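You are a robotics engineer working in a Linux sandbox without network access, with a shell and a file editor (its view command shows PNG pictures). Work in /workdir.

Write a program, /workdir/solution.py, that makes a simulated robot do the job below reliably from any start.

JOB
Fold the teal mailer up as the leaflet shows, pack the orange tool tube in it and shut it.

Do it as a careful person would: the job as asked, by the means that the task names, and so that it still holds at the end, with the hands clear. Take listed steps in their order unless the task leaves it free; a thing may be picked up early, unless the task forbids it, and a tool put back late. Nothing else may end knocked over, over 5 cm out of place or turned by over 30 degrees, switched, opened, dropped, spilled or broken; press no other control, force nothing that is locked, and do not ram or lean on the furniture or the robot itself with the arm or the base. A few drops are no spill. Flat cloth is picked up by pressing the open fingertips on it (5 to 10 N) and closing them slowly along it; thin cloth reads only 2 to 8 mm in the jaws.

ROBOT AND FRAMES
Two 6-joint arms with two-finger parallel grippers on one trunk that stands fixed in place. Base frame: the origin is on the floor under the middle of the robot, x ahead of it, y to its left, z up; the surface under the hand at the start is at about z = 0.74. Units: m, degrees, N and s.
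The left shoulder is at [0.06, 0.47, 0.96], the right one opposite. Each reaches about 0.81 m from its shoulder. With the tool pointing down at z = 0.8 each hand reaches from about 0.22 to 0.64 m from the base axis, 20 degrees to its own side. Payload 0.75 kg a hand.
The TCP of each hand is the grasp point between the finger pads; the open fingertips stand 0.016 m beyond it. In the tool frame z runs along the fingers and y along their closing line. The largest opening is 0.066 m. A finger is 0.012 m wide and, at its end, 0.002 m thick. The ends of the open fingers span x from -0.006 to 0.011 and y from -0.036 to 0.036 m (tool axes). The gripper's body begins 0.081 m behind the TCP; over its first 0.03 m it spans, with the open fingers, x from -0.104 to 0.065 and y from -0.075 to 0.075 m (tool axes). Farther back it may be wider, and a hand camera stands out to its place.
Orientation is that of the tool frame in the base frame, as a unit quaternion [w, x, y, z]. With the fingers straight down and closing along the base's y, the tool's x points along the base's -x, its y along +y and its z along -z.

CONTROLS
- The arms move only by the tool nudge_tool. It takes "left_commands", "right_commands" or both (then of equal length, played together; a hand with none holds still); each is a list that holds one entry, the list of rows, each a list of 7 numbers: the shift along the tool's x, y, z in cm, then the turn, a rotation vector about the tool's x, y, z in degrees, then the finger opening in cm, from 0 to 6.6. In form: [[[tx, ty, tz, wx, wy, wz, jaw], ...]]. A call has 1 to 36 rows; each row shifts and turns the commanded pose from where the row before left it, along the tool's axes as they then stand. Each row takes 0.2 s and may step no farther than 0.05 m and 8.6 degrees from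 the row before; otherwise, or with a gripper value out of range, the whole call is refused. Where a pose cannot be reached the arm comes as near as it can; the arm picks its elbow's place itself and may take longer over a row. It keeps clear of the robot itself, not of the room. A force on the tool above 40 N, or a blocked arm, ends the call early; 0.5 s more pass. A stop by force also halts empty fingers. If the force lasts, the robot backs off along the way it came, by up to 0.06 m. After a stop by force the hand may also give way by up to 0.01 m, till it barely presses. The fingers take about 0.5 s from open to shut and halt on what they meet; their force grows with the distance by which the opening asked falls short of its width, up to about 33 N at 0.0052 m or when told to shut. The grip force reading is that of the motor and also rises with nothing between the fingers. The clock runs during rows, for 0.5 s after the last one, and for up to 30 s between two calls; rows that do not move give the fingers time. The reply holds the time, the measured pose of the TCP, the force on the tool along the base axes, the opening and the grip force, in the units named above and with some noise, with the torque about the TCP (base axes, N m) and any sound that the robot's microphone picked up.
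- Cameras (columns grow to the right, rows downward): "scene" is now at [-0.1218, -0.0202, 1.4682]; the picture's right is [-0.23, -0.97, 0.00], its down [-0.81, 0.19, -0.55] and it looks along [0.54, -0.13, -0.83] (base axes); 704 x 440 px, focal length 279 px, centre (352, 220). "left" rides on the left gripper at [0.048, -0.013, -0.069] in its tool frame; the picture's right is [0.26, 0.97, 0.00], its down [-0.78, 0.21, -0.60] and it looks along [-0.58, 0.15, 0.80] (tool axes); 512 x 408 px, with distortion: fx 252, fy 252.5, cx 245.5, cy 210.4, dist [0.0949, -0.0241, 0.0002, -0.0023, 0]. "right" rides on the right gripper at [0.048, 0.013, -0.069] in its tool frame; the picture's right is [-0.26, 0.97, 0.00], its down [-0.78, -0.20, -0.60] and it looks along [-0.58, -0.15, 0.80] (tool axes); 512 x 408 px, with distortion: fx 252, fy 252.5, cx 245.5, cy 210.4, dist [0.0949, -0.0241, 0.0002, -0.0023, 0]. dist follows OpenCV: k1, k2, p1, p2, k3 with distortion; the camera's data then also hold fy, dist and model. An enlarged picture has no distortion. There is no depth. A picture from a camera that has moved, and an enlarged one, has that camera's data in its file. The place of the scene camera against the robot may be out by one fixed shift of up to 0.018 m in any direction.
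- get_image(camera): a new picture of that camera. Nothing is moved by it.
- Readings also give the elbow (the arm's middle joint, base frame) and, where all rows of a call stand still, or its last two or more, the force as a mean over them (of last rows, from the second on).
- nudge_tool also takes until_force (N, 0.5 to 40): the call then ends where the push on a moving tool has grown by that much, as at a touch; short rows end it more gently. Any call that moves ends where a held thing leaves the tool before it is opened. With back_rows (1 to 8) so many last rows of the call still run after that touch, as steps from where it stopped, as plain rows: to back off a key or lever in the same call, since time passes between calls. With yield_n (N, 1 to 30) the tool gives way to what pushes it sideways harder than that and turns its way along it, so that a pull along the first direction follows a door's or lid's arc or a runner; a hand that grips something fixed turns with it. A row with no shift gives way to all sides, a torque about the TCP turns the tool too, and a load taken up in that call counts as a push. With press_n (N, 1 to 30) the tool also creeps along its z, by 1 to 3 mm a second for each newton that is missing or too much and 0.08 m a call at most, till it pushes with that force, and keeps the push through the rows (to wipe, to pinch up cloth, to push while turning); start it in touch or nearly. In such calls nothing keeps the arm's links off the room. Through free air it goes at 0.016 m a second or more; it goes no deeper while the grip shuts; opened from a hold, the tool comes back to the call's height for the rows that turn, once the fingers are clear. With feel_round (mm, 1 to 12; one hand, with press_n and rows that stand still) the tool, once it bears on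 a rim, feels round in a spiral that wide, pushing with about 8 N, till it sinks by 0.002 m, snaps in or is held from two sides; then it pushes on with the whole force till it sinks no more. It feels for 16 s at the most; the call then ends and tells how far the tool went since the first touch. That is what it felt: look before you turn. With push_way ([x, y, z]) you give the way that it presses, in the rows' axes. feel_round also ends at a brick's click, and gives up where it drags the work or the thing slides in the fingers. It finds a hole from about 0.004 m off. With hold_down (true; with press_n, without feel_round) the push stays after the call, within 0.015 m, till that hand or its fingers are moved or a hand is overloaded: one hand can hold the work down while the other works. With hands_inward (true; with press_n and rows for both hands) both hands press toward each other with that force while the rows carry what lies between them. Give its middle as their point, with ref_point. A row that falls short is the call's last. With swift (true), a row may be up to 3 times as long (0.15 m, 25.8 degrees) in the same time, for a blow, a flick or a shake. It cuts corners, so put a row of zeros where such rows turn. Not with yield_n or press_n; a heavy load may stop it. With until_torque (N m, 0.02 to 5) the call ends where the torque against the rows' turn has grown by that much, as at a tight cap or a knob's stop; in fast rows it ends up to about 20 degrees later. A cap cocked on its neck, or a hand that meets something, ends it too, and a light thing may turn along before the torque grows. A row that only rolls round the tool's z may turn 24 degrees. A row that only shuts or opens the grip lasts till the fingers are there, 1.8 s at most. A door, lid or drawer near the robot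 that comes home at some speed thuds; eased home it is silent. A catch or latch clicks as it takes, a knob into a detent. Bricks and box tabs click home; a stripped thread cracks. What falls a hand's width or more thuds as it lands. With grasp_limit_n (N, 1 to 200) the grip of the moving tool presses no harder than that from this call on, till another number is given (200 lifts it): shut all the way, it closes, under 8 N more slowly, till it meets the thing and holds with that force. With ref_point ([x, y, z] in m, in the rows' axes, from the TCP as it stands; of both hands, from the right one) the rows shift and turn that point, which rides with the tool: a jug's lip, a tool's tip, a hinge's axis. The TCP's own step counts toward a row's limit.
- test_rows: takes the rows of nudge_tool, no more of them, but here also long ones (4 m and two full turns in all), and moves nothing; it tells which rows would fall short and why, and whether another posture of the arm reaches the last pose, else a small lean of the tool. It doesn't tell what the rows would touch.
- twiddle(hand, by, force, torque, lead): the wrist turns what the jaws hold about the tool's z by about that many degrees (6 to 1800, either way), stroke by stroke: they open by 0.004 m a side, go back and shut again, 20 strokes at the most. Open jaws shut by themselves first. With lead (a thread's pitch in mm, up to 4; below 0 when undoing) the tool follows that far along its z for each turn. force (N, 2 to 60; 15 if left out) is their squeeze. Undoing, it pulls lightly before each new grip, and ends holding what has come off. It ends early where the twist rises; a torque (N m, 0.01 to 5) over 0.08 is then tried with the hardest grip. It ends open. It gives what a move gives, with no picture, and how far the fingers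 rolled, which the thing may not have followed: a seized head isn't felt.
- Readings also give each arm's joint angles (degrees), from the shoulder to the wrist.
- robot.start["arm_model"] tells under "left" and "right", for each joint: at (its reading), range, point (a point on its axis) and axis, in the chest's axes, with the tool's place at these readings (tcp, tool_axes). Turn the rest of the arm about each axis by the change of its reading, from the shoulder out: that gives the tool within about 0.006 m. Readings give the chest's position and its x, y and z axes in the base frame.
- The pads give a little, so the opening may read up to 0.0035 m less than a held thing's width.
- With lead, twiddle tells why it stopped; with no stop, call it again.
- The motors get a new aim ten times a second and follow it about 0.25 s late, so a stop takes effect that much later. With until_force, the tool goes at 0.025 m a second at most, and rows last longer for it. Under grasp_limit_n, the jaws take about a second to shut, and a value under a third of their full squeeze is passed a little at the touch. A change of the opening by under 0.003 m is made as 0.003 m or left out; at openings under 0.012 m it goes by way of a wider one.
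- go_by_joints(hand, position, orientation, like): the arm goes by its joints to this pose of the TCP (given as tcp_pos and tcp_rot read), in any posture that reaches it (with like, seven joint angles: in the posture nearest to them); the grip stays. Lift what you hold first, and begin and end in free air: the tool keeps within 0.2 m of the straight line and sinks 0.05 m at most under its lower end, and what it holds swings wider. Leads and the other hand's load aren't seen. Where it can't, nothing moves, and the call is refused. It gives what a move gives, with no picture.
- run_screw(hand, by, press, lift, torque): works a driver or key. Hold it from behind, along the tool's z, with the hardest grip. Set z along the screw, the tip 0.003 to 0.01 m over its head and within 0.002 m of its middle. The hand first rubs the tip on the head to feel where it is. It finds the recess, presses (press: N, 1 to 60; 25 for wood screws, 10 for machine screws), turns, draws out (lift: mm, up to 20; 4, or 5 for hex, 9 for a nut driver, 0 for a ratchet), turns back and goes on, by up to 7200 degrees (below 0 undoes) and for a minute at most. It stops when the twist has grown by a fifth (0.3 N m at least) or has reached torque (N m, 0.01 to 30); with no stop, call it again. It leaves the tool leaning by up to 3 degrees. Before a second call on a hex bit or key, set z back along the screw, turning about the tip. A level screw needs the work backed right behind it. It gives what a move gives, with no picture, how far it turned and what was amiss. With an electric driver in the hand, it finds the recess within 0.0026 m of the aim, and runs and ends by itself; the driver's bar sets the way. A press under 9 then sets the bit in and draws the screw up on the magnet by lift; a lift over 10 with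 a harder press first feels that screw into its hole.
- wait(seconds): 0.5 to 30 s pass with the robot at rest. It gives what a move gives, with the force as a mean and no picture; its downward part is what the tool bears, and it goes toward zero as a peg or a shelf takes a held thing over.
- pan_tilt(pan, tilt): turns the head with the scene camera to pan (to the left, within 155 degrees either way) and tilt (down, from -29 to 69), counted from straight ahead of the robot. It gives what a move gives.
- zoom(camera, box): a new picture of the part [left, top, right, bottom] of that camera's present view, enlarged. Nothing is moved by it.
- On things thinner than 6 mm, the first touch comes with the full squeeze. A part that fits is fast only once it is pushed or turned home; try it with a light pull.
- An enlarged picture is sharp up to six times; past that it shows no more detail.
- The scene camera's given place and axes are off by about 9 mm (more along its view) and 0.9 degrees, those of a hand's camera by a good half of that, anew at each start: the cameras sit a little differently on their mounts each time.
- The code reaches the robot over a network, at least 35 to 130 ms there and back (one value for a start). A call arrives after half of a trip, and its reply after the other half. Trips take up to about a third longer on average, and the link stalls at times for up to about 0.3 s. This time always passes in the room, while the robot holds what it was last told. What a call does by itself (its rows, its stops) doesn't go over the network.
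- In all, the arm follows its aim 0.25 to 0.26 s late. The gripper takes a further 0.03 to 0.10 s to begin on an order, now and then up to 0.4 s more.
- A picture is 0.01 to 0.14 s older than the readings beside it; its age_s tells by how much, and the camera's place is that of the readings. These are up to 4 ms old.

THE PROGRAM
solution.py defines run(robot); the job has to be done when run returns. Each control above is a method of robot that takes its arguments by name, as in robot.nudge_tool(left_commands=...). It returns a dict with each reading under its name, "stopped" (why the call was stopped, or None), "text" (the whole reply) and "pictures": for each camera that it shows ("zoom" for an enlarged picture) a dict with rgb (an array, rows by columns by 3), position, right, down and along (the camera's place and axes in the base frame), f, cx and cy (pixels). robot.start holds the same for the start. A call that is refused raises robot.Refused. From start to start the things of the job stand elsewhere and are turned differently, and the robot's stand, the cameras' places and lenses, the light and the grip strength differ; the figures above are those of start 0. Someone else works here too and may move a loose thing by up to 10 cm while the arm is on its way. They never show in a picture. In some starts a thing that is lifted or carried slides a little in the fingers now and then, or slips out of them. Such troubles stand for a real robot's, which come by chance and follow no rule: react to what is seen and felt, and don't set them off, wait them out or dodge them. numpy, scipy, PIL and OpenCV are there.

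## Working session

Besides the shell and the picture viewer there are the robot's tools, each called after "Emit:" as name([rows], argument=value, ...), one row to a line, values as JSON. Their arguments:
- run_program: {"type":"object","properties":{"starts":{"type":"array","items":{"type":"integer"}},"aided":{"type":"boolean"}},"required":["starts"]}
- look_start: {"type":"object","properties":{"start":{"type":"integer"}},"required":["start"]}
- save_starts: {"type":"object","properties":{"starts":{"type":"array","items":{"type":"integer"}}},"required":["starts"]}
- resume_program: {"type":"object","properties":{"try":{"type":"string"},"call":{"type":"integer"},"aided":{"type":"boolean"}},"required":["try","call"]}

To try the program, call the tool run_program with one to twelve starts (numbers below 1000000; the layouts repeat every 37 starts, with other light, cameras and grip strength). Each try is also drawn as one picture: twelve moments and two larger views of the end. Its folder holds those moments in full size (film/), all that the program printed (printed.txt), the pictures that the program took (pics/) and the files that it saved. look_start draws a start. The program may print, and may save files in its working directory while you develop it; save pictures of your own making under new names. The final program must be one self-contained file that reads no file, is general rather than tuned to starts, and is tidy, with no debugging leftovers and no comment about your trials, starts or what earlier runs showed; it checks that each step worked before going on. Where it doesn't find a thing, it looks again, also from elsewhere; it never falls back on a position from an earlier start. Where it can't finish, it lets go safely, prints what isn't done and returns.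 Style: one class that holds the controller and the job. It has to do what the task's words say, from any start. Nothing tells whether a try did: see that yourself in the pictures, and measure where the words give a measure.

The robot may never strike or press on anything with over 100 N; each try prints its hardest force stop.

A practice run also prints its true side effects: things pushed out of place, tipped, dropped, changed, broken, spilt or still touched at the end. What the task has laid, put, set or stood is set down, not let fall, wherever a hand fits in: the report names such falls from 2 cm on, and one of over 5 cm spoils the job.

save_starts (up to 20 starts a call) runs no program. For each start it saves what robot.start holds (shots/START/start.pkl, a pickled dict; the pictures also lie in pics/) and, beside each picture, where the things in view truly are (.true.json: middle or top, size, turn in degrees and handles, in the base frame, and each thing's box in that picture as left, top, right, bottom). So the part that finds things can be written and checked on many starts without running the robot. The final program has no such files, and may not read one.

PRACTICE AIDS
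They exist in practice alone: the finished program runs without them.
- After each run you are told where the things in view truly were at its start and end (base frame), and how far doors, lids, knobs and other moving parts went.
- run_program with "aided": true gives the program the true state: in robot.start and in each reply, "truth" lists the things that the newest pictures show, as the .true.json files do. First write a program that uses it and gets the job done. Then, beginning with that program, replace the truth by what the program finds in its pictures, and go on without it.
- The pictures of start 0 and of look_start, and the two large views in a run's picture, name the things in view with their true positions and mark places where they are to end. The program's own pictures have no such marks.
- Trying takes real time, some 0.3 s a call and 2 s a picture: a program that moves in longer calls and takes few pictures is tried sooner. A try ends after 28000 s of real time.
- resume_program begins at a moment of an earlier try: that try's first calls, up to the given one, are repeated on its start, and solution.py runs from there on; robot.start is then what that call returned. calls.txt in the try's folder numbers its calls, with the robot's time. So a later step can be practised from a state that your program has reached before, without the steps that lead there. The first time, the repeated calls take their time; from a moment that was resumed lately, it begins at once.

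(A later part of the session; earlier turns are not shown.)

```bash
cd /workdir && cat ops.py
```

```text
from see import *

ENDS = {'back': 1, 'front': -1}


class Ops(Eyes):
    # --------------------------------------------------- holding and sliding

    def approach(self, ways, **options):
        """Bring hands near the mailer, and make sure that it is still where it was."""
        origin, axes = self.origin, self.axes
        self.reach(ways, **options)
        self.look()
        if np.linalg.norm(self.origin - origin) > 0.008 or abs(heading_of(axes.T @ self.axes)) > 4:
            raise RuntimeError('the mailer has been moved')

    def hold_down(self, spots, force):
        """Set closed fingertips on the card, and press from the height at which they touch it."""
        way = lambda h, up, push=0: self.at(h, spots[h][0] + up * Z, spots[h][1], 0, -push * Z)
        self.approach({h: [way(h, 87), way(h, 60)] for h in spots})
        self.move({h: [way(h, 11)] for h in spots}, 100, 1)
        self.move({h: [way(h, 0, 7)] for h in spots}, 30, 2)
        if force > 7:
            self.move({h: [way(h, np.clip(self.where(h)[2] - spots[h][0][2] - 1, -3, 4), force)] for h in spots}, hold=1)

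    def hold(self, hand, spot, leaning, force=15):
        self.hold_down({hand: (spot, lean(*leaning))}, force)
        self.holder = hand
        self.look()

    def let_go(self, *hands):
        self.move({h: [self.rise(h, 1), self.rise(h, 10)] for h in hands}, 40)
        self.holder = None
        self.leave(*hands)

    def back_off(self):
        """Open the jaws a little and draw each hand back along its fingers, then home; the one that holds goes last."""
        self.resync()
        for hand in sorted(SIDE, key=lambda h: h == self.holder):
            tip, R, q = self.goal[hand]
            if np.linalg.norm(tip - self.home(hand, q)[0]) > 0.04:
                jaw = min(self.width(hand) + 25, 66) if self.width(hand) > 1 else 0
                ways = {hand: [(tip + 0.002 * Z, R, jaw, 0 * Z), (tip + 0.01 * Z - 0.06 * R[:, 2], R, jaw, 0 * Z)]}
                if self.holder == OTHER[hand]:
                    ways[self.holder] = [(*self.stay(self.holder)[:3], -8 * Z)]
                try:
                    self.move(ways, 50)
                    self.leave(hand, up=60)
                except (RuntimeError, self.robot.Refused):
                    self.jump(hand, self.home(hand, REST))
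        self.holder = None

    def slide(self, x, y):
        """Drag the mailer square to the robot at this place, with a hand on each side."""
        start, heading = self.origin, heading_of(self.axes)
        early = np.sign(start[0] - x)      # turn it where it is farthest from the leaflet
        poses = [(start + (k + early * k * (1 - k)) * ([x, y, TABLE] - start), turn(Z, (1 - k) * heading))
                 for k in np.linspace(0, 1, 7)]
        spots, ways = {}, {}
        for hand in SIDE:
            if self.angles[hand + ' outer'] > 15:
                places = [(-5, 90, 57)] if self.rolled(hand) else [(-15, 55, 3)]
            elif self.angles['back wall'] > 15:
                places = [(0, 170, 3), (35, 170, 3), (-35, 170, 3)]
            else:
                places = [(0, 115, 3), (40, 115, 3), (-40, 115, 3), (80, 115, 3), (170, 100, 3), (170, 60, 3)]
            for place, leaning in product(places, ((90, 20, 90), (110, 32, 90), (90, 8, 90), (130, 40, 110), (55, 30, 90))):
                way = [self.at(hand, place, lean(*leaning), 0, -7 * Z, pose=pose) for pose in poses]
                if min(tip[0] - 0.1 * R[0, 2] for tip, R, *_ in way) > 0.283 and self.within_reach(hand, way):
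                    spots[hand], ways[hand] = (place, lean(*leaning)), way[1:]
                    break
            else:
                raise RuntimeError(f'the {hand} hand finds no hold on the mailer')
        self.hold_down(spots, 7)
        self.move(ways, 50, 2)
        self.origin, self.axes = poses[-1]
        lead = np.zeros(3)      # the arms are soft, so they have to aim beyond the place
        for _ in range(4):
            self.look()
            miss = self.misplaced(x, y)
            if (np.abs(miss) < [3, 2.5, 1]).all():
                break
            lead = np.clip(lead - miss, -16, 16)
            pose = poses[-1][0] + [*lead[:2] / 1000, 0], turn(Z, lead[2])
            self.move({h: [self.at(h, *spots[h], 0, -7 * Z, pose=pose)] for h in SIDE}, 30, 2)
        self.move({h: [(np.r_[self.true_tip(h)[0][:2], self.goal[h][0][2]], *self.stay(h)[1:])] for h in SIDE})
        self.let_go(*SIDE)

    def misplaced(self, x, y):
        return np.r_[1000 * (self.origin[:2] - [x, y]), heading_of(self.axes)]

    def pry(self, hand, hinge, length, top, R, near=UPRIGHT):
        """Push the lower finger against a flat panel's outer edge and carry that edge up by friction."""
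        finger = np.sign(R[1, 1])

        def spot(r, z, inward=0, down=0):
            return self.at(hand, (hinge[0], hinge[1] + r, z), R, 66, (0, -inward, -down), finger)

        self.reach({hand: [spot(length + 10, 80), spot(length + 9, 10)]}, near=near)
        self.move({hand: [spot(length + 7, 2), spot(length + 6, -2, 0, 3)]}, 30, 2)
        z = self.where(hand, finger)[2]
        self.move({hand: [spot(length - 1.5, z - 0.8, 4, 1), spot(length - 1.5, z - 0.8, 9)]}, 20, 2)
        r = self.where(hand, finger)[1] - hinge[1] - 1.5
        self.note('pry', z, r + 1.5 - length, shot=1)
        arc = [(a, np.interp(a, [20, 50], [9, 3])) for a in (4, 9, 14, 20, *np.linspace(28, top, 4))]
        self.move({hand: [spot(r * cos(a) + 1.5 * sin(a), z + 1.5 + r * sin(a) - 1.5 * cos(a), f * cos(a), f * sin(a))
                          for a, f in arc]}, 30, 5)
        self.note('pried', shot=1)
        self.move({hand: [spot((r + 12) * cos(top), (r + 12) * sin(top)), spot(length + 15, 25)]}, 80)

    # ------------------------------------------------------ the end walls

    def fork(self, hand, wall, r, v, behind, jaw=66, push=(0, 0, 0), lag=0):
        """The outer fingertip behind the wall at that angle, the hand reaching in from the side."""
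        rise, swing = (np.interp(wall, (0, 20, 45, 75, 115, 140), row) for row in (
            (34, 28, 10, 0, 0, -5), (0, 3, 22, 30, 31, 32)))
        F = turn(-Y, wall)
        R = turn(-Y, wall - lag) @ turn(X, rise) @ turn(Z, -swing) @ lean(90, 90)
        return self.at(hand, np.array([56.5, 0, 1.5]) + F @ [r, v, -behind], R, jaw, F @ push, finger=1)

    def fold_wall(self, end):
        self.end = ENDS[end]
        self.hold('right', *(((-16, 10, 3), (0, 0, -168)) if end == 'back' else ((14, 22, 3), (40, 4, -3))))
        self.raise_wall('left', end + ' wall', f'left {end} ear')
        self.tip_wall('left')
        if self.stands[end]:
            self.overfold[end] += min(87 - self.stands[end], 3)
        self.press_wall('right', end + ' wall', self.overfold[end])
        self.look(end + ' wall', f'left {end} ear', f'right {end} ear')
        self.stands[end] = self.angles[end + ' wall']

    def raise_wall(self, hand, wall, ear):
        """Pry the ear up, lift the wall by it, then get a finger behind the wall itself and grip it."""
        way = lambda a, v, behind=2, r=42, jaw=66: self.fork(hand, a, r, v, behind, jaw, lag=min(a / 4, 5, 16 - a / 3))
        first = np.clip(self.angles[wall] - 8 + 1.1 * min(self.angles[ear], 0), 9, 55)
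        if self.angles[wall] > 15:
            self.reach({hand: [way(first, 200, -50, 90), way(first, 165)]}, near=-UPRIGHT)
        else:
            if self.angles[ear] < 9:
                self.pry(hand, (78, 90.5), 53.5, 36, lean(90, 15))
                self.leave(hand, up=30)
                self.look(ear)
                if self.angles[ear] < 7:
                    raise RuntimeError(f'the {ear} did not come up')
            self.reach({hand: [way(0, 200, -60, 38), way(0, 165, -14, 38)]}, near=-UPRIGHT)
            self.move({hand: [way(0, 145, -5, 38), way(0, 120, -2, 38), way(0, 89, -1, 38)]}, 50, 1)
            self.note('under', *self.where(hand, 1), shot=1)
            self.move({hand: [way(a, 88, r=38) for a in (10, 20, 30, 42)]}, 25, 3)
            self.note('up', *self.where(hand, 1), shot=1)
            self.move({hand: [way(20, 92)]}, 30)
        self.move({hand: [way(first, 96), way(first, 76)]}, 30, 1)
        self.note('in', *self.where(hand, 1), shot=1)
        arc = ((25, 76), (40, 76, 2, 42, 55), (55, 76, 2, 43, 32), (62, 76, 2, 43, 12))
        self.follow(hand, [way(*a) for a in arc if a[0] > first], rounds=2)
        self.note('arc', *self.where(hand, 1), shot=1)
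        self.move({hand: [way(62, 76, 3, 43, 0)]}, hold=3, trim=0)
        self.note('grip', *self.where(hand), self.width(hand), shot=1)
        if self.width(hand) < 1:
            raise RuntimeError(f'the {wall} is not in the jaws')

    def tip_wall(self, hand):
        """Lead the gripped wall past the upright; the push toward its crease keeps the floor on the table."""
        def way(a):
            down, lag, drive = (np.interp(a, (55, 80, 100, 140), row) for row in ((2, 18, 20, 10), (-5, -8, -4, 8), (1, 4, 6, 10)))
            return self.fork(hand, a, 43, 77, 1.5, 0, (-down, 0, drive), lag)

        holder = OTHER[hand]
        self.move({hand: [way(70), way(82)]}, 20, 1, 20)
        self.move({holder: [self.rise(holder, 1), self.rise(holder, 10)]}, 40)
        self.holder = None
        tip, R, _ = self.goal[holder]
        self.move({holder: [(tip + self.axes @ step, R, 0, 0 * Z) for step in ([-0.02, 0, 0.07], [-0.03, 0.18 * SIDE[holder], 0.1])]})
        self.leave(holder, up=10)
        self.note('alone', *self.where(hand), shot=1)
        self.move({hand: [way(a) for a in (95, 108, 122, 135)]}, 20, 1, 20)
        self.note('tipped', *self.where(hand), self.width(hand))

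    def press_wall(self, hand, wall, most):
        """Take the tipped wall over from the other hand and press it so far that it springs back to upright."""
        def way(a, force=0, gap=0):
            return self.at(hand, np.array([56.5, 0, 1.5]) + turn(-Y, a) @ [43, 22, -2 - gap], R, 0, -force * Z)

        other, R, force, dwell = OTHER[hand], lean(65, 20), 12 if wall == 'back wall' else 8, 0
        away = [self.fork(other, 135, 43, 77, 8, 16, lag=7), self.fork(other, 135, 85, 155, 8, 16, lag=7)]
        if self.width(other) < 1:
            raise RuntimeError(f'the {wall} has slipped from the jaws')
        self.angles[wall] = 130
        self.look()
        self.reach({hand: [self.at(hand, (50, 170, 150), R), self.at(hand, (45, 22, 80), R), way(133, 0, 14)]})
        self.move({hand: [way(134), way(137, force + 2)]}, 30, 1)
        self.move({other: away}, 80)
        self.leave(other, up=30)
        self.angles[wall] = 142
        self.look()
        for _ in range(10):
            self.move({hand: [way(most + 3, force)]}, 25, 6)
            u, _, z = self.where(hand)
            short = most - 7 - np.degrees(np.arctan2(z - 1.5, u - 56.5))      # the card lies 7 degrees below the fingertip's middle
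            self.note('pressed', force, short, *self.where(hand), shot=1)
            dwell += short < 1.5
            if dwell == 4 or short < -12:
                break
            force = np.clip(force + 0.9 * np.clip(short, -4, 5), 3, 27)
        self.move({hand: [way(140, 6), way(120, 2), way(100), way(85), way(80, 0, 10)]}, 30)
        self.angles[wall] = 88
        self.move({hand: [self.at(hand, (85, 60, 70), R), self.at(hand, (85, 190, 130), R)]})
        self.leave(hand, up=10)

    def nudge_wall(self, end, to):
        """Push a standing wall in or out to an angle; the crease's friction keeps part of that."""
        hand, now = 'left', self.angles[end + ' wall']
        R, side = turn(-Y, 84) @ turn(Z, -33) @ lean(90, 90), np.sign(to - now)

        def way(wall, v, r=40, push=0):
            F = turn(-Y, wall)
            return self.at(hand, np.array([56.5, 0, 1.5]) + F @ [r, v, -3 * side], R, 0, F @ Z * push * side)

        self.hold('right', (-12, 22, 3), (140, 7, 183))
        self.end, clear = ENDS[end], now - 24 * side
        self.reach({hand: [way(clear, 200, 125), way(clear, 140, 80)]}, near=-UPRIGHT)
        self.move({hand: [way(clear, 72)]}, 80)
        self.move({hand: [way(to, 72, push=3)]}, 30, 8)
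        self.note('pushed', *self.where(hand), shot=1)
        self.move({hand: [way(now - 12 * side, 72)]}, 15)
        self.move({hand: [way(clear, 72), way(clear, 150, 85)]}, 80)
        self.leave(hand, up=30)
        self.let_go('right')

    def fold_ear(self, hand, end):
        """Sweep the ear inward with one finger, low down so that its wall stays put, then pinch it to the wall."""
        def way(n, v, jaw, r=24, wall=84, push=(0, 0, 0)):
            F = turn(-Y, wall)
            R = turn(-Y, 85) @ turn(Z, -32) @ lean(90, 90)
            return self.at(hand, np.array([56.5, 0, 1.5]) + F @ [r, v, n], R, jaw, F @ push, -1)

        self.hold(OTHER[hand], (-12, 22, 3), (140, 7, 183))
        self.end, ear = ENDS[end], min(self.angles[f'{hand} {end} ear'], 0)
        back = 53 * sin(ear) - 14
        self.reach({hand: [way(0, 200, 0, 130), way(back, 180, 0, 80)]}, near=-UPRIGHT)
        self.move({hand: [way(back, 170, 0, 55), way(back, 90 + 38 * cos(ear), 0)]}, 100, 1)
        for a in ((back / 2, 130, 0), (4, 133, 14), (19, 127, 30), (29, 115, 42), (32, 100, 46), (30, 86, 44, 25), (22, 75, 36, 26)):
            self.move({hand: [way(*a)]}, 35, 1)
            self.note('sweep', shot=a[0] in (19, 32, 22))
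        self.move({hand: [way(3, 75, 0, 26, 89, (0, -3, 0))]}, hold=3)
        self.note('pinched', *self.where(hand), self.width(hand), shot=1)
        self.move({hand: [way(22, 74, 36, 25, 89), way(26, 100, 36, 25, 89), way(24, 160, 36, 75)]}, 60)
        self.leave(hand, up=30)
        self.let_go(OTHER[hand])

    # ----------------------------------------------------- the side walls

    @staticmethod
    def astride(tilt, pitch):
        """The tool across a side wall, leaning outward, its camera bracket toward the front."""
        return lean(90, tilt) @ turn(Y, pitch) @ turn(Z, 180)

    def roller(self, hand, outer, bend, r, push, s=42, tilt=None, jaw=None):
        """One fingertip on the side flap's last panel and the other behind its outer wall, at these crease angles."""
        way = lambda a: np.array([0, cos(a), sin(a)])
        hinge = np.array([-26, 93.5, 1.5])
        inner = hinge + 53.5 * way(outer) + 7 * way(outer + bend / 2) + s * way(outer + bend) - 2 * way(outer + bend + 90)
        if tilt is None:
            span = inner - (hinge + r * way(outer) - 2 * way(outer + 90))
            tilt, jaw = np.degrees(np.arctan2(span[2], -span[1])), np.linalg.norm(span) - 1.5
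        return self.at(hand, inner, self.astride(max(tilt, 5), 11), jaw, (0, *push), finger=1)

    def fold_side(self, hand):
        self.hold(OTHER[hand], (-10, 30, 3), (125, 22, 75))
        clicks = self.clicks
        if self.rolled(hand):
            self.reach({hand: [self.at(hand, (-26, v, z), self.astride(5, 11), 30) for v, z in ((190, 130), (90, 75))]}, near=-UPRIGHT)
            self.move({hand: [self.at(hand, (-26, 90, 23), self.astride(5, 11), 30)]}, 60)
        else:
            if self.angles[hand + ' outer'] < 25:
                self.raise_side(hand)
            else:
                self.reach({hand: [self.roller(hand, 25, 16, 0, (0, 0), s=75, tilt=60, jaw=50)]}, near=-UPRIGHT)
            self.roll_side(hand)
        self.latch_side(hand)
        self.tabs[hand] += self.clicks - clicks
        self.let_go(OTHER[hand])

    def raise_side(self, hand):
        """Pry the flap's end up, reach under it and stand the outer wall up."""
        flat = lambda v, z: self.at(hand, (-10, v, z), self.astride(57, 0), 66, finger=-1)

        def way(a, tilt, gap=0, r=42):
            p = np.array([-10, 93.5, 1.5]) + turn(X, a) @ [0, r, -2.5 - gap]
            return self.at(hand, p, self.astride(tilt, 0), 66, finger=-1)

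        self.pry(hand, (0, 150), 56.5, 55, self.astride(15, 0), -UPRIGHT)
        self.move({hand: [flat(235, 40)]}, 80)
        self.look(hand)
        if self.angles[hand + ' top'] + self.angles[hand + ' inner'] + 2 * self.angles[hand + ' outer'] < 7:
            raise RuntimeError(f'the {hand} flap did not come up')
        self.move({hand: [flat(222, 6)]}, 80)
        self.move({hand: [flat(205, 3), flat(190, 4), flat(170, 10), flat(150, 14), flat(135, 14)]}, 40, 1)
        self.note('under', *self.where(hand, -1), shot=1)
        self.move({hand: [way(45, 50), way(65, 44), way(84, 36)]}, 40, 5)
        self.note('up', *self.where(hand, -1), shot=1)
        self.move({hand: [way(60, 40), way(40, 44), way(40, 44, 6), way(40, 50, 18, 125)]}, 80)
        self.note('free', shot=1)

    def roll_side(self, hand):
        """Roll the flap over the ears and down inside them."""
        way = lambda *a, **k: self.roller(hand, *a, **k)
        self.move({hand: [way(25, 16, 0, (0, 0), s=75, tilt=60, jaw=50), way(31, 16, 0, (0, 0), s=40, tilt=64, jaw=50)]}, 80)
        for a in ((58, 28, 0, (-2, 0)), (74, 48, 0, (-3, -1))):
            self.move({hand: [way(*a, s=40, tilt=64, jaw=52)]}, 40, 1, 20)
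            self.note('roll', *a[:2], *self.where(hand, 1), shot=a[0] > 60)
        for a in ((85, 75, 44, (-5, -2)), (87, 110, 38, (-5, -4)), (87, 140, 25, (-5, -4)), (88, 158, 17, (-4, -1))):
            self.move({hand: [way(*a)]}, 30, 1, 20)
            self.note('roll', *a[:2], *self.where(hand, 1), shot=1)
            if self.miss(hand) > 13:
                raise RuntimeError(f'the {hand} flap has caught on the ears')

    def latch_side(self, hand):
        """Pinch the doubled wall, so that its tabs stand over their slots, then press its top till they click in."""
        def way(z, push=0, jaw=0, u=-26, v=90, tilt=5):
            return self.at(hand, (u, v, z), self.astride(tilt, 11), jaw, push * Z)

        for z in (19, 21, 23):
            self.move({hand: [way(z, 2)]}, 30, 3)
            self.note('pinch', *self.where(hand), self.width(hand), shot=1)
            if self.width(hand) < 11.5:
                break
        self.move({hand: [way(z - 2, -6), way(z - 5, -17)]}, 20, 3, grasp_limit_n=10)
        self.note('shear', *self.where(hand), self.width(hand), shot=1)
        self.move({hand: [way(z - 5, -6), way(z - 5, 0, 26)]}, hold=1, grasp_limit_n=200)
        top = lambda z, push=0: way(z, push, 0, -15, 87.5, 8)
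        self.move({hand: [way(70, 0, 26), top(68)]}, 80, 1)
        self.note('open', shot=1)
        self.move({hand: [top(57, -4), top(56, -18)]}, 30, 4)
        self.note('seated', *self.where(hand), shot=1)
        self.move({hand: [top(57), top(75)]}, 50)
        self.leave(hand, up=30)

    # ------------------------------------------------------------ the tube

    def take_tube(self, hand, R):
        """Grip the tube across its middle."""
        place = self.tube[0]
        way = lambda back, jaw: (place + 0.011 * Z - back / 1000 * R[:, 2], R, jaw, 0 * Z)
        self.reach({hand: [way(110, 56), way(60, 56)]})
        seen = self.spot_tube(place)
        if seen and np.linalg.norm(seen[0] - place) > 0.012:
            raise RuntimeError('the tube has been moved')
        self.move({hand: [way(0, 56)]}, 60, 1)
        self.move({hand: [way(0, 0)]}, hold=4)
        self.note('took', self.width(hand), shot=1)

    def carry(self, hand, way, speed=100):
        for point in way:
            if self.width(hand) < 20:
                raise RuntimeError('the tube is not in the jaws')
            self.move({hand: [point]}, speed, 1)

    def park_tube(self):
        """Carry the tube, just above the bench, out of the blank's way; the right hand passes it on if need be."""
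        (place, axes), heading = self.tube, heading_of(self.tube[1])
        leanings = sorted(product(range(0, 56, 5), (0, 8, -8, 15, -15)), key=lambda a: a[0] + 2 * abs(a[1]))
        for hand, goal in (('left', self.parking), ('right', np.array([0.38, 0.02, TABLE]))):
            for (pitch, side), azimuth, swing in product(leanings, (heading, heading + 180), (30, 0, 60, -30)):
                R = turn(axes[:, 0], side) @ lean(azimuth, pitch, azimuth + 180 * (pitch > 20))
                point = lambda p, z, share=0: (p + z / 1000 * Z, turn(Z, share * swing * SIDE[hand]) @ R, 0, 0 * Z)
                way = [point(place, 36), point(np.minimum(place, [0.45, 1, 1]), 36), point(goal, 36, 1), point(goal, 18, 1)]
                if cos(azimuth) < 0.3 and self.within_reach(hand, [point(place, 11), *way]):
                    self.take_tube(hand, R)
                    self.carry(hand, way)
                    self.carry(hand, [point(goal, 10, 1)], 30)
                    self.tube = goal, axes
                    tip, R, _ = self.goal[hand]
                    self.move({hand: [(tip, R, 45, 0 * Z), (tip, R, 45, 0 * Z), (tip - 0.04 * R[:, 2], R, 45, 0 * Z)]}, 80)
                    return self.leave(hand, up=40)
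        raise RuntimeError('the tube is out of reach')

    def in_box(self, u, v, z, jaw=0):
        return self.at('left', (u, v, z), lean(170, 12, -90), jaw)

    def pack_tube(self):
        """Bring the tube over the box, and see how it sits in the jaws before it goes in."""
        self.take_tube('left', lean(0, 0, heading_of(self.tube[1]) % 180 - 180))
        self.carry('left', [self.rise('left', 15), self.in_box(-30, 290, 40), self.in_box(-35, 230, 90), self.in_box(-25, 0, 90)])
        tip = self.true_tip('left')[0]
        seen = self.spot_tube(np.array([*tip[:2], TABLE]), 1000 * (tip[2] - TABLE) - 11)
        self.look()
        slip = np.clip(1000 * (tip - seen[0]) @ self.axes[:, 1], -40, 40) if seen else 0
        self.note('offset', slip)
        v = slip if abs(slip) > 15 else 0
        self.carry('left', [self.in_box(-20, v, 80), self.in_box(-9, v, 35)], 60)
        self.lay_tube(v)

    def centre_tube(self):
        """Shift the tube to the middle of the box, where the lid's wings pass its ends."""
        u, v, _ = 1000 * (self.tube[0] - self.origin) @ self.axes
        self.approach({'left': [self.in_box(-40, 170, 130, 38), self.in_box(-30, v, 100, 38)]})
        self.move({'left': [self.in_box(u - 3, v, 65, 38), self.in_box(u, v, 17, 38)]}, 50, 1)
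        self.move({'left': [self.in_box(u, v, 17)]}, hold=3)
        self.carry('left', [self.in_box(u, v, 23), self.in_box(-9, 0, 23)], 30)
        self.lay_tube(0, 17)

    def lay_tube(self, v, z=14):
        self.carry('left', [self.in_box(-9, v, z)], 30)
        self.tube = self.origin, self.axes
        self.note('down', *self.where('left'), shot=1)
        self.move({'left': [self.in_box(-9, v, z, 33)]}, hold=2)
        self.move({'left': [self.in_box(-12, v, 65, 33), self.in_box(-30, 0, 100, 33), self.in_box(-40, 170, 130, 33)]}, 100)
        self.leave('left', up=10)

    # ------------------------------------------------------------- the lid

    def fold_wing(self, hand):
        """With the lid's top in the other hand, sweep the wing forward with one finger and pinch it to the lid."""
        holder, R = OTHER[hand], turn(-Y, 90) @ turn(Z, -15) @ lean(90, 90)
        top = lambda v, z, jaw, push=0, u=57: self.at(holder, (u, v, z), lean(90, 38, 90), jaw, -push * Z)
        way = lambda n, out, jaw, z=122, push=0: self.at(hand, (56.5 - n, 82.5 + out, z), R, jaw, -push * Y, -1)
        self.approach({holder: [top(140, 250, 50), top(20, 232, 50)]})
        self.move({holder: [top(-15, 167, 50)]}, 80)
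        self.move({holder: [top(-15, 167, 0)]}, hold=3)
        self.move({holder: [top(-15, 167, 0, 4, 66), top(-15, 166, 0, 9, 70)]}, hold=1)
        if self.width(holder) < 1:
            raise RuntimeError('the lid is not in the jaws')
        self.holder = holder
        self.note('lid held', *self.where(holder), self.width(holder), shot=1)
        self.reach({hand: [way(-18, 120, 0, 160), way(-20, 70, 0, 135)]}, near=-UPRIGHT)
        for n, out, jaw, push in ((-18, 34, 0, 0), (2, 34, 14, 0), (16, 28, 30, 2), (24, 17, 42, 3), (25, 4, 46, 4),
                                  (22, -10, 44, 5), (15, -20, 36, 5)):
            self.move({hand: [way(n, out, jaw, push=push)]}, 35, 1)
            self.note('wing', shot=n in (24, 15))
        self.move({hand: [way(-5, -24, 0, push=3)]}, hold=3)
        self.note('pinched', self.width(hand), shot=1)
        self.robot.wait(seconds=2)
        self.move({hand: [way(14, -22, 36), way(22, 10, 40, 124), way(20, 70, 40, 140)]}, 60)
        self.leave(hand, up=30)
        self.move({holder: [top(-15, 167, 0), top(-15, 167, 30), top(20, 232, 30), top(140, 250, 30)]}, 80)
        self.holder = None
        self.leave(holder, up=1)

    def shut_lid(self):
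        self.hold('right', (-5, 90, 57), (95, 35, 90), 13)
        self.look('lid')
        lid, tuck = self.angles['lid'], self.angles['tuck']
        if lid < 15 and tuck < 30:
            self.fold_tuck('left')
            self.lead_lid('left', 0, 46)
        else:
            self.reach({'left': [self.at('left', (-10, v, 230), lean(90, 25, -90), 60) for v in (150, -10)]})
            if lid < 62:
                self.lead_lid('left', lid, tuck)
        self.press_lid('left')
        self.let_go('right')

    def fold_tuck(self, hand):
        """Bend the tuck flap forward in the jaws; it must stay springy, for its push on the front wall keeps the lid shut."""
        def way(tuck, tool, jaw, push=0, gap=0, r=33):
            p = 109.3 * Z + r * along(tuck) + (2 + gap) * along(tuck - 90)
            return self.at(hand, p + [56.5, 20, 54.7], turn(-Y, tool) @ lean(90, 19, -90), jaw, -push * p / np.linalg.norm(p), 1)

        self.reach({hand: [self.at(hand, (50, 150, 245), lean(90, 19, -90), 40), way(0, 0, 40, gap=18, r=68)]})
        self.move({hand: [way(0, 0, 40, gap=18)]}, 80)
        self.move({hand: [way(0, 0, 0, gap=-1)]}, hold=3)
        self.note('grip', self.width(hand), shot=1)
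        if self.width(hand) < 1:
            raise RuntimeError('the tuck flap is not in the jaws')
        self.move({hand: [way(tuck, tool, 0, push) for tuck, tool, push in (
            (15, 20, 3), (40, 45, 8), (70, 65, 10), (90, 72, 12), (105, 76, 14))]}, 30, 8, 20)
        self.note('tuck', shot=1)
        self.move({hand: [way(55, 55, 0), way(50, 50, 24, gap=9), way(50, 50, 24, gap=9, r=70), way(15, 15, 0, r=70)]}, 50)
        self.note('bent', shot=1)

    def on_lid(self, hand, p, tilt, jaw, push, finger):
        """A fingertip's corner at p from the lid's crease, the tool leaning so far to the front."""
        side = np.interp(tilt, (0, 22), (30, 8))
        return self.at(hand, p + [56.5, -10, 54.7] + 5.3 * sin(side) * along(tilt), turn(-Y, tilt) @ lean(90, side, -90), jaw, push, finger)

    def lead_lid(self, hand, start, bent):
        """Lead lid and tuck flap down with a fingertip on each, till the flap's end is inside the front wall."""
        def way(lid, tuck, push=0, gap=0, spare=0, r=35):
            lid = max(lid, start)
            tilt = np.clip(max(lid + tuck / 2 - 90, start - 20), 0, 28)
            p = 109.3 * along(lid) + r * along(lid + tuck) + (1.5 + gap) * along(lid + tuck - 90)
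            jaw = min((p @ along(lid + 90) + 1.5) / cos(lid - tilt) - 1.4 + spare, 66)
            return self.on_lid(hand, p + 0.8 * along(tilt + 90), tilt, jaw, -push * p / np.linalg.norm(p), -1)

        self.move({hand: [way(0, bent - 25, gap=6, spare=20, r=66), way(0, bent - 18, gap=6, spare=20, r=40)]}, 60)
        for a in ((3, bent + 4, 1, 0, 14, 40), (6, max(66, bent + 8), 2, 0, 12, 40), (8, 84, 4, 0, 10, 38), (8, 100, 4, 0, 5),
                  (12, 108, 4), (22, 108, 4), (33, 108, 4), (44, 110, 4), (54, 113, 4), (61, 113, 4), (67, 111, 4, 0, 0, 33),
                  (71, 109, 4, 0, 0, 30), (74, 106, 4, 0, 0, 25)):
            self.follow(hand, [way(*a)], rounds=0 if a[0] < 50 else 1)
            self.note('shut', *a[:2], self.width(hand), shot=a[0] in (8, 33) or a[0] > 50)
            if a[0] > 50 and self.miss(hand) > 12:
                raise RuntimeError('the tuck flap has missed the box')

    def press_lid(self, hand):
        for a, force in ((76, 2), (84, 4), (90, 9)):
            way = self.on_lid(hand, 86 * along(a) + 2 * along(a - 90), 28, 60, force * along(a + 90), 1)
            self.move({hand: [way]}, 30, 1 if a < 90 else 10, trim=0.5)
            self.note('shut', a, shot=1)
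            if self.true_tip(hand)[0][2] - way[0][2] > 0.014:
                raise RuntimeError('the lid is stuck')
        self.move({hand: [self.rise(hand, 1), self.rise(hand, 50)]}, 40)
        self.leave(hand)
```

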